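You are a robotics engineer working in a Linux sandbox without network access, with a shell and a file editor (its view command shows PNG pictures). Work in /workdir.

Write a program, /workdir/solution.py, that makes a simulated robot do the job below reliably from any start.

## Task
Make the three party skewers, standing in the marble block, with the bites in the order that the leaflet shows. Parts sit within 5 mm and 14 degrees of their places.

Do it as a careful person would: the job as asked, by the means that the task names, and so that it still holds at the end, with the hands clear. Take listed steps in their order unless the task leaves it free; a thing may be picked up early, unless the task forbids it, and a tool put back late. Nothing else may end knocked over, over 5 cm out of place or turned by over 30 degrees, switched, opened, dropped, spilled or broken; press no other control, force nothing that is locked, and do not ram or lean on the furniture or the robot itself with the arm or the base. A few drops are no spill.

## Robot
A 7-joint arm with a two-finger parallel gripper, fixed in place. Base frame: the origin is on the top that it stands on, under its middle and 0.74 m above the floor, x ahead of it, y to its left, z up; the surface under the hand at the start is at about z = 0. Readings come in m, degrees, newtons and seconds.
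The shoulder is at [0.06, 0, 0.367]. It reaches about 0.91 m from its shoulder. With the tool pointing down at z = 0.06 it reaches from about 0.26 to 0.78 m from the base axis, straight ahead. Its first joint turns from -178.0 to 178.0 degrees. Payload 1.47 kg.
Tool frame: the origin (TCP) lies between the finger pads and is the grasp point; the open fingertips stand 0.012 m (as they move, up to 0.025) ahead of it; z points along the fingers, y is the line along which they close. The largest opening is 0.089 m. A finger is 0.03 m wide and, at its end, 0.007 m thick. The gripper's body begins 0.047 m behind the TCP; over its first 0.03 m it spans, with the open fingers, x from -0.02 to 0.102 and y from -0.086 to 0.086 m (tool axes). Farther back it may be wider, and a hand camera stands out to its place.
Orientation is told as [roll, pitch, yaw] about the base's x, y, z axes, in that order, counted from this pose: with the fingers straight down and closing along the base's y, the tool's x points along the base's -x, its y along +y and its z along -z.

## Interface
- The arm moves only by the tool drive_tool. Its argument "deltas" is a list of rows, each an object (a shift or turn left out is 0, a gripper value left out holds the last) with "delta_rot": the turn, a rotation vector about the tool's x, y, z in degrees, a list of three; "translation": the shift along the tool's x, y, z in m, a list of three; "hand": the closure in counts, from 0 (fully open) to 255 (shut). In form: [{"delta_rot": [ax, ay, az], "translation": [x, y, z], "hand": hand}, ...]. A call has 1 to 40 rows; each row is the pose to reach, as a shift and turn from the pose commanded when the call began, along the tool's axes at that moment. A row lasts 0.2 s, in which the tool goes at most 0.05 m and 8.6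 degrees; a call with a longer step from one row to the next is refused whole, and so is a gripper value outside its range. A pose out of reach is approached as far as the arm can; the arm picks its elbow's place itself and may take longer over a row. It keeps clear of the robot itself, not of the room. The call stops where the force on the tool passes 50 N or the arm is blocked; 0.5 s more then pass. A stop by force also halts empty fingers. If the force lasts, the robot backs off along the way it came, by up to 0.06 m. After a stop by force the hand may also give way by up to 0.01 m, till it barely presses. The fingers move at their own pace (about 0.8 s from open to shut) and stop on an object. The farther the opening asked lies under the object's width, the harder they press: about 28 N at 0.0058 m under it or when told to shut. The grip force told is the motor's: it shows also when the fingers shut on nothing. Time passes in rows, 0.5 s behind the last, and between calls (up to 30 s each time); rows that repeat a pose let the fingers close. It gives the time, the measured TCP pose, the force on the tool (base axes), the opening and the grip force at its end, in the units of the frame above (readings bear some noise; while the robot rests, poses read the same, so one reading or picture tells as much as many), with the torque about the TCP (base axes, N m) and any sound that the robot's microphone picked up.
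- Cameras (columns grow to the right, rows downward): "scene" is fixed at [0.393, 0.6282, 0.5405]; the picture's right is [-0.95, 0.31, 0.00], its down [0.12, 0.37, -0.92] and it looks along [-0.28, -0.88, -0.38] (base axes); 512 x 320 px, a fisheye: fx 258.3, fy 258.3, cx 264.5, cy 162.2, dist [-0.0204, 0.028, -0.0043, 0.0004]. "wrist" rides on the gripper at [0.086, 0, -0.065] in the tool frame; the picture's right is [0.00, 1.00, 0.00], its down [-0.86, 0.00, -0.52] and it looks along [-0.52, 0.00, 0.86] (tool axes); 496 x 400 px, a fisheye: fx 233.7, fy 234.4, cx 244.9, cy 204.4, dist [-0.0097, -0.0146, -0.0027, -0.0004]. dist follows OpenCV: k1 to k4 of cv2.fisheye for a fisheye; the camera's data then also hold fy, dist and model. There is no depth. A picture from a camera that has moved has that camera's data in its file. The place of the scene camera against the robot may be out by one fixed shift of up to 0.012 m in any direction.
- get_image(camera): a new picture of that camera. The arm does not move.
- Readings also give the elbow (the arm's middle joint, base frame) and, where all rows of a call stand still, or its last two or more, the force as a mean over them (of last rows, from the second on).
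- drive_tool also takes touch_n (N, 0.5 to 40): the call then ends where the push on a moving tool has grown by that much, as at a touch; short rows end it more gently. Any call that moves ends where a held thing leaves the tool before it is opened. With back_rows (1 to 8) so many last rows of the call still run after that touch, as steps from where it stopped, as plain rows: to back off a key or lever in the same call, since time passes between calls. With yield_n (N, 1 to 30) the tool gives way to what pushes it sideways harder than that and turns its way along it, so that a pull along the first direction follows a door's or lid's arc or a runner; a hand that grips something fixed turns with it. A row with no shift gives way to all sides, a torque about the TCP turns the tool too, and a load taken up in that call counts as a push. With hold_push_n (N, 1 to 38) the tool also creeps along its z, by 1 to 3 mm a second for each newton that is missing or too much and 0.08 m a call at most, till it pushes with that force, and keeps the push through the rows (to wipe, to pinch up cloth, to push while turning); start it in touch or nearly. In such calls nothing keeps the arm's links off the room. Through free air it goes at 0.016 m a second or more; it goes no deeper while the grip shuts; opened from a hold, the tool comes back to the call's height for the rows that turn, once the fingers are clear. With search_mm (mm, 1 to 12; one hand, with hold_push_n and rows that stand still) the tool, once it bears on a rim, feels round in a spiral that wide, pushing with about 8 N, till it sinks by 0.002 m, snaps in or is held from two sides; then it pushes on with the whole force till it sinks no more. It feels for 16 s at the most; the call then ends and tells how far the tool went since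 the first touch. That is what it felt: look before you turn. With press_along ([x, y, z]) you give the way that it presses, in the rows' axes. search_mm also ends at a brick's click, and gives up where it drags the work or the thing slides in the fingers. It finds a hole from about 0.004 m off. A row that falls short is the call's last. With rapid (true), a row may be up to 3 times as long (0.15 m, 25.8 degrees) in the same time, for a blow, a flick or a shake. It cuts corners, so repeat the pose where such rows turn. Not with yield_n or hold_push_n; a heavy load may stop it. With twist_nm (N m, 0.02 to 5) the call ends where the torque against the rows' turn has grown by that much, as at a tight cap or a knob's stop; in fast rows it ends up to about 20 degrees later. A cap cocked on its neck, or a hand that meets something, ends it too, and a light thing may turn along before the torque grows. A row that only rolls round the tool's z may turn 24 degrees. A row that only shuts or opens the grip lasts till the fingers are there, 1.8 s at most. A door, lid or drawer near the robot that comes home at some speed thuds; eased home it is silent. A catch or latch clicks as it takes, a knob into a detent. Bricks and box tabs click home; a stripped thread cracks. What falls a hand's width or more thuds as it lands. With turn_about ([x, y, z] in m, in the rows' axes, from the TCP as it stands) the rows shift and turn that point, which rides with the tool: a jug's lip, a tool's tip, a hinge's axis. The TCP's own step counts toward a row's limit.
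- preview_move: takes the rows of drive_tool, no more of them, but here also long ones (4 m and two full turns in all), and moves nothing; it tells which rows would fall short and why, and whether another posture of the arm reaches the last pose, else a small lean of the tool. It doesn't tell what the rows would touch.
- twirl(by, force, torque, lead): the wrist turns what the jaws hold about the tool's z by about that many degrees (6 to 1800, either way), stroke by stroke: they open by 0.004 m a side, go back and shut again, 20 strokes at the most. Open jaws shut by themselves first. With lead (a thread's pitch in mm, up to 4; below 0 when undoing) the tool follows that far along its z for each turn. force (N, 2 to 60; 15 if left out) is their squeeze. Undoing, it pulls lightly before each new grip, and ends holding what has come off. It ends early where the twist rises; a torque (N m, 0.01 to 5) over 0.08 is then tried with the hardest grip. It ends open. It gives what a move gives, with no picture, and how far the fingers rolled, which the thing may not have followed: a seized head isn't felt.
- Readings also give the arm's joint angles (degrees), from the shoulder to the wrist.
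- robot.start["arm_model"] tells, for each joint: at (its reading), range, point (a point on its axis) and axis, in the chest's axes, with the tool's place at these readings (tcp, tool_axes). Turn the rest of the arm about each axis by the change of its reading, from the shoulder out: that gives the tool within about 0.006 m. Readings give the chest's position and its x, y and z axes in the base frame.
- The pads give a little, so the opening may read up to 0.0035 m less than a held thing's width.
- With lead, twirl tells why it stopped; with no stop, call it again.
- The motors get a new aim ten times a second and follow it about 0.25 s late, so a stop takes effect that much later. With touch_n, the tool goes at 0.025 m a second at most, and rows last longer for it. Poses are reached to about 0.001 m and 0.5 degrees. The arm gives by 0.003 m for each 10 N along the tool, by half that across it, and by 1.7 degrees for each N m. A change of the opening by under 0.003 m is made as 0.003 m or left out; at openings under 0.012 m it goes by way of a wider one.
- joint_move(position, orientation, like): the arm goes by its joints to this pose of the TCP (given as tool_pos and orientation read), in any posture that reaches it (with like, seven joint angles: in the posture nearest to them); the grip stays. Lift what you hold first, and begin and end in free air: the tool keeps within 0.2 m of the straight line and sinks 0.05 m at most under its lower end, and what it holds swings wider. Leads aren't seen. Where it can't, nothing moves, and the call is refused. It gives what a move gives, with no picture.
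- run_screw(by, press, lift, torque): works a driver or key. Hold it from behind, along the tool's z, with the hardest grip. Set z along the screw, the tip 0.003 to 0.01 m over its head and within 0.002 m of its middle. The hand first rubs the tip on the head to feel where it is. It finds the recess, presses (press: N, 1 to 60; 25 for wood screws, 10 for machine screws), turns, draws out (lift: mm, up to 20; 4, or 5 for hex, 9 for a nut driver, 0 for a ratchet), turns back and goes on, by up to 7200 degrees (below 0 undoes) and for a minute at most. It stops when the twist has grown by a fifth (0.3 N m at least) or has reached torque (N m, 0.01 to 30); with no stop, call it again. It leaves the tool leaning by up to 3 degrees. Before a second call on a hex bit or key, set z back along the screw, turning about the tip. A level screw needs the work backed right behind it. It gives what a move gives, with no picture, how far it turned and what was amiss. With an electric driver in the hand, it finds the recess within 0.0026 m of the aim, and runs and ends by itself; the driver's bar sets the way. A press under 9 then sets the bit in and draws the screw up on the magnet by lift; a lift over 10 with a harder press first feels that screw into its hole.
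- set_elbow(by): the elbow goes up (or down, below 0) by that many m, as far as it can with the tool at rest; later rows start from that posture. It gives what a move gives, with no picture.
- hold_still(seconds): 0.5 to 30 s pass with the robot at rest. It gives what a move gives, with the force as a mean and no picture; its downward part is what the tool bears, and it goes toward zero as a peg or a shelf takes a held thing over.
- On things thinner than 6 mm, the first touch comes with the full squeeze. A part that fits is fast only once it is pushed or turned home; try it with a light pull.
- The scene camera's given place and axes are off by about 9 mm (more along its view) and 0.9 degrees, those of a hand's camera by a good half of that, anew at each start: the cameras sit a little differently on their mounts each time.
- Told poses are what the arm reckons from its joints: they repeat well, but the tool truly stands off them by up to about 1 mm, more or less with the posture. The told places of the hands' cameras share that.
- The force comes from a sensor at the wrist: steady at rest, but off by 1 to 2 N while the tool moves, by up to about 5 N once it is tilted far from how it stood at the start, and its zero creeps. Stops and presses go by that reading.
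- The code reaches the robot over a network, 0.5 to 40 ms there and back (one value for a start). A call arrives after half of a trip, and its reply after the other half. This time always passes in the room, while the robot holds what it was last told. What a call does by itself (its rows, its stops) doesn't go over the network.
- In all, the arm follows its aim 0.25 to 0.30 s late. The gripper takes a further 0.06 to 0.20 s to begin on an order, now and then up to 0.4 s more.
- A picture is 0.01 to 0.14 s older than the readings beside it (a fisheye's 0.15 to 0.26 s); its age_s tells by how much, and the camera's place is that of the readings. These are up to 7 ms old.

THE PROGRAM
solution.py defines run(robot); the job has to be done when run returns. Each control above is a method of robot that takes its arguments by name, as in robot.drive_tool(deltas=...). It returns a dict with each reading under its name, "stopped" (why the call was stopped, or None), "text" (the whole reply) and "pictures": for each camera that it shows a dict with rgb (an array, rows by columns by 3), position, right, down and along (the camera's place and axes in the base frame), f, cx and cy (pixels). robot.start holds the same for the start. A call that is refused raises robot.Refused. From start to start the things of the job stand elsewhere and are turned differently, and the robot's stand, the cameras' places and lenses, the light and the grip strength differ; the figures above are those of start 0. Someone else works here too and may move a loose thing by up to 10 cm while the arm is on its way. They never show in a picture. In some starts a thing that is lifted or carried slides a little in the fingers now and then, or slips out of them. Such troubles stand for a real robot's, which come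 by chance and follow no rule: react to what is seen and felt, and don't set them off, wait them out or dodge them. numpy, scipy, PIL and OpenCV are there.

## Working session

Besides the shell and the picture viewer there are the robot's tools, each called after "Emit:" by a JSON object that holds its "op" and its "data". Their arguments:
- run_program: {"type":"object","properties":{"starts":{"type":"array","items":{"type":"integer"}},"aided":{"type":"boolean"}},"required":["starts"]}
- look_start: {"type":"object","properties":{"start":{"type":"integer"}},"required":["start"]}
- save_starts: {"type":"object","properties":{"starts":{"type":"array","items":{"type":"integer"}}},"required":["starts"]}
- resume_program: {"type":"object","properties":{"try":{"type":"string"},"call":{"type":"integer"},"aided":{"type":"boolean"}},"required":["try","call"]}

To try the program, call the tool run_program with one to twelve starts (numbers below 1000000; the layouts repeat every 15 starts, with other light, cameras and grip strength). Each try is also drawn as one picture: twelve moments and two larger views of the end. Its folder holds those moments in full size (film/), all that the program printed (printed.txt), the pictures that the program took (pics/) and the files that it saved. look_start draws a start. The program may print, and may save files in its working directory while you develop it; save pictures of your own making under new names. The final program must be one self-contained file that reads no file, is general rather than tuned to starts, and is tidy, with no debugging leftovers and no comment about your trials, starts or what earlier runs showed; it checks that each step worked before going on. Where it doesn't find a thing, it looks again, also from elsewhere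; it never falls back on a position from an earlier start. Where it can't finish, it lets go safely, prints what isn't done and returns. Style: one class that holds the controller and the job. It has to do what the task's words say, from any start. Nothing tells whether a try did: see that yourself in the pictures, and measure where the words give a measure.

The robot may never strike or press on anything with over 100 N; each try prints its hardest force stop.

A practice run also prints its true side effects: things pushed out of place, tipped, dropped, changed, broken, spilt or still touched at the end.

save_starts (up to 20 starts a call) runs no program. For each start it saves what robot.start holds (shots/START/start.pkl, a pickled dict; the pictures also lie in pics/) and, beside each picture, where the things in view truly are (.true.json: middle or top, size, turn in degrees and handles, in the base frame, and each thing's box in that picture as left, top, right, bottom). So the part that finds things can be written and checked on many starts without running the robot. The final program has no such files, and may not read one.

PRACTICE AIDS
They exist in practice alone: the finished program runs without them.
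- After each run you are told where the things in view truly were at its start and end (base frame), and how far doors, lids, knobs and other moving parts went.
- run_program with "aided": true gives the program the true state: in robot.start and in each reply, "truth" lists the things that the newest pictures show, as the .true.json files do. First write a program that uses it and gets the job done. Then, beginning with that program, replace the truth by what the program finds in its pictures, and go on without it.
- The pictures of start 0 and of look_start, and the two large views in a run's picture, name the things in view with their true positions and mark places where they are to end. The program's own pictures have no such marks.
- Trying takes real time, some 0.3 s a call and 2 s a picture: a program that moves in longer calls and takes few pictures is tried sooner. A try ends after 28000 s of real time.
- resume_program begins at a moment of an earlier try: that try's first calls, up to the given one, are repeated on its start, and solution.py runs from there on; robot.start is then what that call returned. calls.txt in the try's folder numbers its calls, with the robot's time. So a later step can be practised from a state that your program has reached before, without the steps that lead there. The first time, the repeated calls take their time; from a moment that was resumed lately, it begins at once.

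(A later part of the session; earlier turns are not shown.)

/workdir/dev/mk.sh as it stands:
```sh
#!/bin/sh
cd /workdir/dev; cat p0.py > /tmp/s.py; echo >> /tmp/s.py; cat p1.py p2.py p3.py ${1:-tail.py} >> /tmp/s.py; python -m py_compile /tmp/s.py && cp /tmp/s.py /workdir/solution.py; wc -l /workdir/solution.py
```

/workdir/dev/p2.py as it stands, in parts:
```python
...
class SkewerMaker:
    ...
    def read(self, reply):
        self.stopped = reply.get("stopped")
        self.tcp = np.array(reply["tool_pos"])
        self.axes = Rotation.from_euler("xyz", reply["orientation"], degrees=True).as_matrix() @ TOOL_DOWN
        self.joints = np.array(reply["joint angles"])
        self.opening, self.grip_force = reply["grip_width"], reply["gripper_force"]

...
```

Emit:
{"op": "run_program", "data": {"starts": [203,206,211,208,214,219], "aided": true}}

```text
start 203: the program ran to its end; ended at 487 s after 290 calls; force stops 0; side effects: none; picture: runs/043_start203/film.png
truly, at the start (base frame, m): marble block middle [0.286, 0.146, 0.016], turned -114.0 degrees; party pick middle [0.362, 0.495, 0.074], turned -84.0 degrees; cucumber chunk middle [0.2, 0.416, 0.012], turned -84.0 degrees; mozzarella pearl middle [0.241, -0.127, 0.015], turned -85.0 degrees; pierced tomato middle [0.247, -0.193, 0.016], turned -85.0 degrees; queen olive middle [0.235, -0.061, 0.015], turned -85.0 degrees; party pick middle [0.368, 0.435, 0.074], turned -84.0 degrees; salami chunk middle [0.207, 0.351, 0.012], turned -84.0 degrees; cheddar cube middle [0.192, 0.482, 0.014], turned -84.0 degrees; cucumber chunk middle [0.291, 0.36, 0.012], turned -84.0 degrees; pierced tomato middle [0.325, -0.053, 0.016], turned -85.0 degrees; party pick middle [0.375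, 0.376, 0.074], turned -84.0 degrees; cheddar cube middle [0.284, 0.426, 0.014], turned -84.0 degrees; salami chunk middle [0.277, 0.492, 0.012], turned -84.0 degrees; mozzarella pearl middle [0.336, -0.185, 0.015], turned -85.0 degrees; queen olive middle [0.331, -0.119, 0.015], turned -85.0 degrees
truly, at the end (base frame, m): marble block middle [0.286, 0.146, 0.016], turned -114.0 degrees; party pick middle [0.257, 0.082, 0.078], turned 44.0 degrees; cucumber chunk middle [0.2, 0.416, 0.012], turned -84.0 degrees; mozzarella pearl middle [0.241, -0.127, 0.015], turned -85.0 degrees; pierced tomato middle [0.247, -0.193, 0.016], turned -85.0 degrees; queen olive middle [0.235, -0.061, 0.015], turned -85.0 degrees; party pick middle [0.314, 0.21, 0.078], turned 119.0 degrees; salami chunk middle [0.207, 0.351, 0.012], turned -84.0 degrees; cheddar cube middle [0.192, 0.482, 0.014], turned -84.0 degrees; cucumber chunk middle [0.291, 0.36, 0.012], turned -84.0 degrees; pierced tomato middle [0.325, -0.053, 0.016], turned -85.0 degrees; party pick middle [0.286, 0.146, 0.078], turned 80.0 degrees; cheddar cube middle [0.284, 0.426, 0.014], turned -84.0 degrees; salami chunk middle [0.277, 0.492, 0.012], turned -84.0 degrees; mozzarella pearl middle [0.336, -0.185, 0.015], turned -85.0 degrees; queen olive middle [0.331, -0.119, 0.015], turned -85.0 degrees
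Setback: forced
Setback: forced
Setback: forced

start 206: the program ran to its end; ended at 446 s after 287 calls; force stops 0; side effects: none; picture: runs/043_start206/film.png
truly, at the start (base frame, m): marble block middle [0.472, -0.086, 0.016], turned -57.0 degrees; party pick middle [0.309, 0.223, 0.074], turned -40.0 degrees; cucumber chunk middle [0.246, 0.054, 0.012], turned -40.0 degrees; mozzarella pearl middle [0.644, -0.282, 0.015], turned -45.0 degrees; pierced tomato middle [0.691, -0.329, 0.016], turned -45.0 degrees; queen olive middle [0.598, -0.235, 0.015], turned -45.0 degrees; party pick middle [0.355, 0.185, 0.074], turned -40.0 degrees; salami chunk middle [0.296, 0.012, 0.012], turned -40.0 degrees; cheddar cube middle [0.195, 0.097, 0.014], turned -40.0 degrees; cucumber chunk middle [0.351, 0.077, 0.012], turned -40.0 degrees; pierced tomato middle [0.661, -0.172, 0.016], turned -45.0 degrees; party pick middle [0.401, 0.146, 0.074], turned -40.0 degrees; cheddar cube middle [0.3, 0.119, 0.014], turned -40.0 degrees; salami chunk middle [0.25, 0.162, 0.012], turned -40.0 degrees; mozzarella pearl middle [0.754, -0.265, 0.015], turned -45.0 degrees; queen olive middle [0.708, -0.219, 0.015], turned -45.0 degrees
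truly, at the end (base frame, m): marble block middle [0.472, -0.086, 0.016], turned -57.0 degrees; party pick middle [0.51, -0.144, 0.078], turned -2.0 degrees; cucumber chunk middle [0.246, 0.054, 0.012], turned -40.0 degrees; mozzarella pearl middle [0.644, -0.282, 0.015], turned -45.0 degrees; pierced tomato middle [0.691, -0.329, 0.016], turned -45.0 degrees; queen olive middle [0.598, -0.235, 0.015], turned -45.0 degrees; party pick middle [0.472, -0.086, 0.078], turned -2.0 degrees; salami chunk middle [0.296, 0.012, 0.012], turned -40.0 degrees; cheddar cube middle [0.195, 0.096, 0.014], turned -40.0 degrees; cucumber chunk middle [0.351, 0.077, 0.012], turned -40.0 degrees; pierced tomato middle [0.661, -0.172, 0.016], turned -45.0 degrees; party pick middle [0.433, -0.028, 0.078], turned -3.0 degrees; cheddar cube middle [0.3, 0.119, 0.014], turned -40.0 degrees; salami chunk middle [0.249, 0.162, 0.012], turned -40.0 degrees; mozzarella pearl middle [0.754, -0.265, 0.015], turned -45.0 degrees; queen olive middle [0.708, -0.219, 0.015], turned -45.0 degrees
Setback: forced
Setback: forced
Setback: forced

start 211: the program ran to its end; ended at 483 s after 283 calls; force stops 0; side effects: none; picture: runs/043_start211/film.png
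truly, at the start (base frame, m): marble block middle [0.276, -0.136, 0.016], turned -106.0 degrees; party pick middle [0.369, 0.192, 0.074], turned -85.0 degrees; cucumber chunk middle [0.204, 0.119, 0.012], turned -85.0 degrees; mozzarella pearl middle [0.237, -0.424, 0.015], turned -93.0 degrees; pierced tomato middle [0.234, -0.49, 0.016], turned -93.0 degrees; queen olive middle [0.241, -0.358, 0.015], turned -93.0 degrees; party pick middle [0.374, 0.132, 0.074], turned -85.0 degrees; salami chunk middle [0.21, 0.053, 0.012], turned -85.0 degrees; cheddar cube middle [0.199, 0.184, 0.014], turned -85.0 degrees; cucumber chunk middle [0.294, 0.06, 0.012], turned -85.0 degrees; pierced tomato middle [0.331, -0.363, 0.016], turned -93.0 degrees; party pick middle [0.378, 0.072, 0.074], turned -85.0 degrees; cheddar cube middle [0.289, 0.125, 0.014], turned -85.0 degrees; salami chunk middle [0.284, 0.191, 0.012], turned -85.0 degrees; mozzarella pearl middle [0.323, -0.495, 0.015], turned -93.0 degrees; queen olive middle [0.327, -0.429, 0.015], turned -93.0 degrees
truly, at the end (base frame, m): marble block middle [0.276, -0.136, 0.016], turned -106.0 degrees; party pick middle [0.257, -0.203, 0.078], turned 81.0 degrees; cucumber chunk middle [0.204, 0.119, 0.012], turned -85.0 degrees; mozzarella pearl middle [0.237, -0.424, 0.015], turned -93.0 degrees; pierced tomato middle [0.234, -0.49, 0.016], turned -93.0 degrees; queen olive middle [0.241, -0.358, 0.015], turned -93.0 degrees; party pick middle [0.276, -0.136, 0.078], turned 107.0 degrees; salami chunk middle [0.21, 0.053, 0.012], turned -85.0 degrees; cheddar cube middle [0.199, 0.184, 0.014], turned -85.0 degrees; cucumber chunk middle [0.294, 0.06, 0.012], turned -85.0 degrees; pierced tomato middle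 [0.331, -0.363, 0.016], turned -93.0 degrees; party pick middle [0.295, -0.068, 0.078], turned 138.0 degrees; cheddar cube middle [0.289, 0.125, 0.014], turned -85.0 degrees; salami chunk middle [0.284, 0.191, 0.012], turned -85.0 degrees; queen olive middle [0.327, -0.429, 0.015], turned -93.0 degrees; bite tray middle [0.282, -0.427, 0.006], turned -93.0 degrees
Setback: forced
Setback: forced
Setback: forced

start 208: the program ran to its end; ended at 454 s after 284 calls; force stops 0; side effects: none; picture: runs/043_start208/film.png
truly, at the start (base frame, m): marble block middle [0.251, 0.359, 0.016], turned -87.0 degrees; party pick middle [0.374, 0.683, 0.074], turned -88.0 degrees; cucumber chunk middle [0.207, 0.617, 0.012], turned -88.0 degrees; mozzarella pearl middle [0.241, 0.082, 0.015], turned -81.0 degrees; pierced tomato middle [0.251, 0.017, 0.016], turned -81.0 degrees; queen olive middle [0.23, 0.147, 0.015], turned -81.0 degrees; party pick middle [0.377, 0.623, 0.074], turned -88.0 degrees; salami chunk middle [0.21, 0.551, 0.012], turned -88.0 degrees; cheddar cube middle [0.204, 0.683, 0.014], turned -88.0 degrees; cucumber chunk middle [0.295, 0.554, 0.012], turned -88.0 degrees; pierced tomato middle [0.319, 0.162, 0.016], turned -81.0 degrees; party pick middle [0.379, 0.564, 0.074], turned -88.0 degrees; cheddar cube middle [0.292, 0.62, 0.014], turned -88.0 degrees; salami chunk middle [0.289, 0.686, 0.012], turned -88.0 degrees; mozzarella pearl middle [0.34, 0.031, 0.015], turned -81.0 degrees; queen olive middle [0.329, 0.096, 0.015], turned -81.0 degrees
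truly, at the end (base frame, m): marble block middle [0.251, 0.359, 0.016], turned -87.0 degrees; party pick middle [0.254, 0.289, 0.078], turned 0.0 degrees; cucumber chunk middle [0.207, 0.617, 0.012], turned -88.0 degrees; mozzarella pearl middle [0.241, 0.082, 0.015], turned -81.0 degrees; pierced tomato middle [0.251, 0.017, 0.016], turned -81.0 degrees; queen olive middle [0.23, 0.147, 0.015], turned -81.0 degrees; party pick middle [0.251, 0.359, 0.078], turned -120.0 degrees; salami chunk middle [0.21, 0.551, 0.012], turned -88.0 degrees; cheddar cube middle [0.204, 0.683, 0.014], turned -88.0 degrees; cucumber chunk middle [0.295, 0.554, 0.012], turned -88.0 degrees; pierced tomato middle [0.319, 0.162, 0.016], turned -81.0 degrees; party pick middle [0.247, 0.429, 0.078], turned -105.0 degrees; cheddar cube middle [0.292, 0.62, 0.014], turned -88.0 degrees; salami chunk middle [0.289, 0.686, 0.012], turned -88.0 degrees; mozzarella pearl middle [0.34, 0.031, 0.015], turned -81.0 degrees; queen olive middle [0.329, 0.096, 0.015], turned -81.0 degrees
Setback: forced
Setback: forced
Setback: forced

start 214: the program ran to its end; ended at 456 s after 285 calls; force stops 0; side effects: none; picture: runs/043_start214/film.png
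truly, at the start (base frame, m): marble block middle [0.452, -0.052, 0.016], turned -73.0 degrees; party pick middle [0.296, 0.246, 0.074], turned -40.0 degrees; cucumber chunk middle [0.232, 0.077, 0.012], turned -40.0 degrees; mozzarella pearl middle [0.606, -0.273, 0.015], turned -40.0 degrees; pierced tomato middle [0.656, -0.316, 0.016], turned -40.0 degrees; queen olive middle [0.555, -0.231, 0.015], turned -40.0 degrees; party pick middle [0.342, 0.207, 0.074], turned -40.0 degrees; salami chunk middle [0.283, 0.035, 0.012], turned -40.0 degrees; cheddar cube middle [0.182, 0.12, 0.014], turned -40.0 degrees; cucumber chunk middle [0.337, 0.1, 0.012], turned -40.0 degrees; pierced tomato middle [0.614, -0.162, 0.016], turned -40.0 degrees; party pick middle [0.388, 0.169, 0.074], turned -40.0 degrees; cheddar cube middle [0.287, 0.142, 0.014], turned -40.0 degrees; salami chunk middle [0.236, 0.185, 0.012], turned -40.0 degrees; mozzarella pearl middle [0.714, -0.247, 0.015], turned -40.0 degrees; queen olive middle [0.664, -0.205, 0.015], turned -40.0 degrees
truly, at the end (base frame, m): marble block middle [0.452, -0.052, 0.016], turned -73.0 degrees; party pick middle [0.473, -0.119, 0.078], turned -21.0 degrees; cucumber chunk middle [0.232, 0.077, 0.012], turned -40.0 degrees; mozzarella pearl middle [0.606, -0.273, 0.015], turned -40.0 degrees; pierced tomato middle [0.656, -0.316, 0.016], turned -40.0 degrees; queen olive middle [0.555, -0.231, 0.015], turned -40.0 degrees; party pick middle [0.452, -0.052, 0.078], turned -39.0 degrees; salami chunk middle [0.283, 0.035, 0.012], turned -40.0 degrees; cheddar cube middle [0.182, 0.12, 0.014], turned -40.0 degrees; cucumber chunk middle [0.337, 0.1, 0.012], turned -40.0 degrees; pierced tomato middle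 [0.614, -0.162, 0.016], turned -40.0 degrees; party pick middle [0.431, 0.015, 0.078], turned -56.0 degrees; cheddar cube middle [0.287, 0.142, 0.014], turned -40.0 degrees; salami chunk middle [0.237, 0.185, 0.012], turned -40.0 degrees; mozzarella pearl middle [0.714, -0.247, 0.015], turned -40.0 degrees; queen olive middle [0.664, -0.205, 0.015], turned -40.0 degrees
Setback: forced
Setback: forced
Setback: forced

start 219: the program ran to its end; ended at 449 s after 283 calls; force stops 0; side effects: none; picture: runs/043_start219/film.png
truly, at the start (base frame, m): marble block middle [0.438, -0.062, 0.016], turned -61.0 degrees; party pick middle [0.311, 0.236, 0.074], turned -44.0 degrees; cucumber chunk middle [0.235, 0.072, 0.012], turned -44.0 degrees; mozzarella pearl middle [0.611, -0.258, 0.015], turned -47.0 degrees; pierced tomato middle [0.657, -0.306, 0.016], turned -47.0 degrees; queen olive middle [0.566, -0.21, 0.015], turned -47.0 degrees; party pick middle [0.354, 0.194, 0.074], turned -44.0 degrees; salami chunk middle [0.283, 0.026, 0.012], turned -44.0 degrees; cheddar cube middle [0.188, 0.118, 0.014], turned -44.0 degrees; cucumber chunk middle [0.342, 0.087, 0.012], turned -44.0 degrees; pierced tomato middle [0.631, -0.148, 0.016], turned -47.0 degrees; party pick middle [0.397, 0.152, 0.074], turned -44.0 degrees; cheddar cube middle [0.295, 0.133, 0.014], turned -44.0 degrees; salami chunk middle [0.247, 0.179, 0.012], turned -44.0 degrees; mozzarella pearl middle [0.722, -0.244, 0.015], turned -47.0 degrees; queen olive middle [0.676, -0.196, 0.015], turned -47.0 degrees
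truly, at the end (base frame, m): marble block middle [0.438, -0.062, 0.016], turned -61.0 degrees; party pick middle [0.472, -0.124, 0.078], turned -45.0 degrees; cucumber chunk middle [0.235, 0.072, 0.012], turned -44.0 degrees; mozzarella pearl middle [0.611, -0.258, 0.015], turned -47.0 degrees; pierced tomato middle [0.657, -0.306, 0.016], turned -47.0 degrees; queen olive middle [0.566, -0.21, 0.015], turned -47.0 degrees; party pick middle [0.438, -0.062, 0.078], turned -44.0 degrees; salami chunk middle [0.283, 0.026, 0.012], turned -44.0 degrees; cheddar cube middle [0.188, 0.118, 0.014], turned -44.0 degrees; cucumber chunk middle [0.342, 0.087, 0.012], turned -44.0 degrees; pierced tomato middle [0.631, -0.148, 0.016], turned -47.0 degrees; party pick middle [0.404, -0.001, 0.078], turned -43.0 degrees; cheddar cube middle [0.294, 0.133, 0.014], turned -44.0 degrees; salami chunk middle [0.247, 0.179, 0.012], turned -44.0 degrees; mozzarella pearl middle [0.722, -0.244, 0.015], turned -47.0 degrees; queen olive middle [0.676, -0.196, 0.015], turned -47.0 degrees
Setback: forced
Setback: forced
Setback: forced
```

```bash
cd /workdir/runs; for s in 203 206 211 208 214 219; do echo == $s; grep -E "STEP|feel|plan |inspected|>>" 043_start$s/out.txt | grep -v "forced" | sed 's/array//g; s/  */ /g; s/plan pick \[[^]]*\] (/T/; s/, .lean.*//; s/feel pick//; s/inspected \([^ ]*\) pick \[[^]]*\]/I\1/; s/ err.*//; s/STEP pick/\nS/' | tr '\n' ' ' | sed 's/ S /\nS /g' | grep -v "^S . 0" | cut -c1-200; echo; done | grep -v '^ *$'
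```

```text
== 203
S 0 1  I4 like 0.31 sup 0.41 lean 0  I1 like 1.00 sup 0.59 lean 0  T0   depth 27.6 probes 1 
S 1 1  I4 like 0.30 sup 0.40 lean 0  I4 like 0.29 sup 0.39 lean 0  T10   depth 24.9 probes 1 
S 2 1  I4 like 0.31 sup 0.41 lean 0  I4 like 0.29 sup 0.39 lean 0  T20   depth 28.2 probes 1 
== 206
S 0 1  I4 like 0.54 sup 0.54 lean 0  I4 like 0.52 sup 0.54 lean 0  T0   depth 25.2 probes 1 
S 1 1  I4 like 0.56 sup 0.55 lean 0  I4 like 0.55 sup 0.54 lean 0  T0   depth 27.8 probes 1 
S 2 1  I4 like 0.54 sup 0.55 lean 0  I4 like 0.55 sup 0.55 lean 0  T0   depth 26.2 probes 1 
== 211
S 0 1  I4 like 0.34 sup 0.44 lean 0  I4 like 0.34 sup 0.44 lean 0  T10   depth 24.4 probes 1 
S 1 1  I4 like 0.34 sup 0.44 lean 0  I4 like 0.34 sup 0.44 lean 0  T10   depth 25.5 probes 1 
S 2 1  I4 like 0.36 sup 0.46 lean 0  I4 like 0.34 sup 0.44 lean 0  T10   depth 26.0 probes 1 
== 208
S 0 1  I4 like 0.48 sup 0.53 lean 0  I4 like 0.48 sup 0.53 lean 0  T0   depth 24.5 probes 2 
S 1 1  I4 like 0.47 sup 0.55 lean 0  I4 like 0.46 sup 0.54 lean 0  T0   depth 25.1 probes 1 
S 2 1  I4 like 0.47 sup 0.54 lean 0  I4 like 0.46 sup 0.54 lean 0  T0   depth 24.1 probes 1 
== 214
S 0 1  I4 like 0.51 sup 0.51 lean 0  I4 like 0.50 sup 0.51 lean 0  T0   depth 23.8 probes 1 
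S 1 1  I4 like 0.52 sup 0.51 lean 0  I4 like 0.50 sup 0.49 lean 0  T0   depth 24.5 probes 1 
S 2 1  I4 like 0.51 sup 0.50 lean 0  I4 like 0.53 sup 0.50 lean 0  T0   depth 25.3 probes 1 
== 219
S 0 1  I4 like 0.50 sup 0.52 lean 0  I4 like 0.51 sup 0.53 lean 0  T0   depth 24.8 probes 1 
S 1 1  I4 like 0.48 sup 0.52 lean 0  I4 like 0.48 sup 0.52 lean 0  T0   depth 23.4 probes 1 
S 2 1  I4 like 0.51 sup 0.52 lean 0  I4 like 0.51 sup 0.52 lean 0  T0   depth 23.8 probes 1 
```

```bash
cd /workdir/dev; python - <<'E'
t=open('p2.py').read().rstrip('\n')+'\n'; u='\n'+open('p3.py').read().lstrip('\n')
open('p2.py','w').write(t); open('p3.py','w').write(u)
E
./mk.sh; cd ..; awk 'length>120{print FILENAME": "FNR" "length}' solution.py; python -m pyflakes solution.py 2>&1 | head; grep -nE "open\(|truth|pickle|BIAS" solution.py; diff dev/final_031.py solution.py
```

```text
1604 /workdir/solution.py
python3.13: No module named pyflakes
82c82
< PROBES = [(0, 0), (1, 0), (-1, 0), (0, 1), (0, -1), (1, 1), (-1, -1), (1, -1), (-1, 1), (2, 0), (-2, 0)]
---
> PROBES = [(0, 0), (0, 1), (0, -1), (1, 0), (-1, 0), (2, 0), (-2, 0), (1, 1), (-1, -1), (1, -1), (-1, 1)]
265a266,267
>     if kind == "hole":
>         return [], [(circle(HOLE_RADIUS, BLOCK_TOP), UP)]
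274,276c276,279
<         guard, sunk = GUARD_TOP - PICK_LENGTH / 2, (HOLDER_TOP - TRAY_FLOOR) * standing
<         parts = [(0.002, guard, 0.06), (0.009, guard - 0.002, guard), (0.006, sunk - PICK_LENGTH / 2, guard)]
<         return [np.vstack([circle(radius, low), circle(radius, high)]) for radius, low, high in parts], []
---
>         foot, guard = (HOLDER_TOP - TRAY_FLOOR) * standing - PICK_LENGTH / 2, GUARD_TOP - PICK_LENGTH / 2
>         parts = ([(0.002, guard), (0.002, 0.06)], [(0.009, guard - 0.0005), (0.009, guard)],
>                  [(0.0057 if standing else 0.0037, foot), (0.0057, foot + 0.004), (0.0057, guard)])
>         return [np.vstack([circle(*ring) for ring in part]) for part in parts], []
290c293
<     parts, rims = shape(thing.kind, upright(thing))
---
>     parts, rims = shape(thing.kind, upright(thing) and thing.centre[2] < HOLDER_TOP + PICK_LENGTH / 2)
614c617,620
<     """The likeliest pick that stands, leans or lies round a place, clear of the screens."""
---
>     """The likeliest pick that stands, leans or lies round a place, clear of the screens.
> 
>     The guard of a standing pick hides much of its handle, so its outline alone may vouch for it.
>     """
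642c648,649
<     return max(guesses, key=lambda pick: pick.support + pick.likeness)
---
>     pick = max(guesses, key=lambda pick: pick.support + pick.likeness)
>     return altered(pick, likeness=max(pick.likeness, upright(pick) * (pick.support - 0.1)))
883c890
<         poses = [turn(UP, headings) @ held.taken_with]
---
>         poses = [turn(UP, headings) @ held.taken_with] + [attitude(headings, lean) for lean in (0, 30)]
1045d1051
< 
1357a1364,1368
>     def shows_block(self, view):
>         """Whether enough of the block's top is in a picture to tell its place."""
>         top = patch(self.block.centre + UP * BLOCK_TOP, self.block.frame, BLOCK_HALF[:2], 0.005)
>         return sample(view.free, project(view, top)).mean() > 0.2
> 
1359,1360c1370,1373
<         """Whether a picture shows the block where it is thought to be."""
<         return length(match_block(view, self.block, self.veins, 0.04, 0).centre - self.block.centre) < 0.0035
---
>         """Whether a picture shows the block where it is thought to be, judged across the line of sight."""
>         sight = self.block.centre + UP * BLOCK_TOP - view.eye
>         shift = match_block(view, self.block, self.veins, 0.04, 0).centre - self.block.centre
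>         return length(np.cross(shift, sight)) < 0.0033 * length(sight)
1468,1472c1481,1485
<     def place(self, slot):
<         """Stand the held pick in its hole or thread the held bite, feeling for the way in, and let go."""
<         held, kind = self.held, self.held.kind
<         for _ in range(3):
<             plan = held.tilt is not None and self.plan_place(kind, slot, held.grip, held.tilt)
---
>     def hover(self, slot):
>         """Bring the held thing over its slot, make sure of the block's place, and return the plan and a picture."""
>         held = self.held
>         for just_measured in (False, True, True):
>             plan = held.tilt is not None and self.plan_place(held.kind, slot, held.grip, held.tilt)
1474c1487
<                 raise Setback(f"the {kind} has to be taken another way")
---
>                 raise Setback(f"the {held.kind} has to be taken another way")
1477,1478c1490,1491
<             if self.block_stays(view):
<                 break
---
>             if self.block_stays(view) if self.shows_block(view) else just_measured:
>                 return plan, view
1480,1486c1493,1497
<         else:
<             raise Setback("the block is not where it should be")
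<         slid = min(self.check_load(view, -0.018 if kind == "pick" else 0), 0.002)
<         held.grip = held.grip + plan.axes.T @ UP * slid
<         entry = (BLOCK_TOP if kind == "pick" else PICK_TIP) + SIZES[kind][1] / 2
<         over = self.hole(slot) - plan.axes @ held.grip
<         ways = np.array([np.cross(plan.axes[:, 1], UP), plan.axes[:, 1]]) * (0.0014 if kind == "pick" else 0.0026)
---
>         raise Setback("the block is not where it should be")
> 
>     def feel_way_in(self, over, entry, low, spacing, pace):
>         """Go down at spots round `over` till one lets the load pass the height `entry`, and tell how far it went in."""
>         ways = np.array([np.cross(self.aim_axes[:, 1], UP), self.aim_axes[:, 1]]) * spacing
1490c1501
<             self.drive(spot + UP * (plan.low + (min(slid, 0) - 0.005 if kind == "pick" else 0)), step=0.005, touch_n=3)
---
>             self.drive(spot + UP * low, step=pace, touch_n=3)
1493c1504
<                 break
---
>                 return depth
1494a1506,1518
>         raise Setback(f"the {self.held.kind} does not go in")
> 
>     def place(self, slot):
>         """Stand the held pick in its hole or thread the held bite, and let go."""
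>         held, kind = self.held, self.held.kind
>         plan, view = self.hover(slot)
>         slid = min(self.check_load(view, -0.018 if kind == "pick" else 0), 0.002)
>         held.grip = held.grip + plan.axes.T @ UP * slid
>         over, half = self.hole(slot) - plan.axes @ held.grip, SIZES[kind][1] / 2
>         if kind == "pick":
>             hole = fit([view], Record(kind="hole", centre=self.hole(slot), frame=np.eye(3)), on_table(0.004), pull=0.02)
>             over += (hole.centre - self.hole(slot)) / 2 * (hole.support > 0.45)
>             depth = self.feel_way_in(over, BLOCK_TOP + half, plan.low + min(slid, 0) - 0.005, 0.002, 0.002)
1496c1520
<             raise Setback(f"the {kind} does not go in")
---
>             depth = self.feel_way_in(over, PICK_TIP + half, plan.low, 0.0026, 0.005)
1499c1523
<         if pushed_back or not self.block_stays(view):
---
>         if pushed_back or self.shows_block(view) and not self.block_stays(view):
```

```bash
cd /workdir; cp solution.py dev/final_044.py; for k in 0 1 2 3; do cp dev/p$k.py dev/old/p${k}_044.py; done; cat dev/rep2.py | head -40
```

```text
import sys,glob,re
for d in sorted(glob.glob('/workdir/runs/%s*'%sys.argv[1])):
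    try: T=open(d+'/out.txt').read().split('\n')
    except FileNotFoundError: continue
    print('==',d.split('/')[-1],T[-2][:40],end=''); last=''
    for i,l in enumerate(T):
        s=l.strip(); w=s.split()
        if s.startswith('STEP') and w[3]=='0': step=s; fresh=True
        if s.startswith('DROP') or s.startswith('>> Setback') and fresh:
            print('\n',i,step[5:-2],'DROP' if s.startswith('DROP') else s[12:60],end=': '); fresh=False; skip=s.startswith('DROP'); continue
        if s.startswith('inspected') and 'None' not in w[1]: last='%s/%s'%(re.search(r'lean (\d+)',s).group(1),re.search(r'err (\[.*?\]|None) (\w+)',s).group(2))
        if s.startswith('plan') and not fresh: print('<%s %s>'%(last,re.sub(r'.*?\] ','',s,count=1).replace('array','').replace(' ','')),end=' ')
        if s.startswith('SET DOWN'): print('SETDOWN',end=' ')
        if s.startswith('>> Setback'):
            if not skip: print('[%d %s]'%(i,re.sub(r'the (%s) '%'|'.join('pick cheddar salami cucumber tomato mozzarella olive'.split()),'',s[12:70])),end=' ')
            skip=False
        if 'REFUSED' in s or 'Error' in s or 'blocked' in s or 'passed' in s: print('{%s}'%s[:70],end=' ')
    print()
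```

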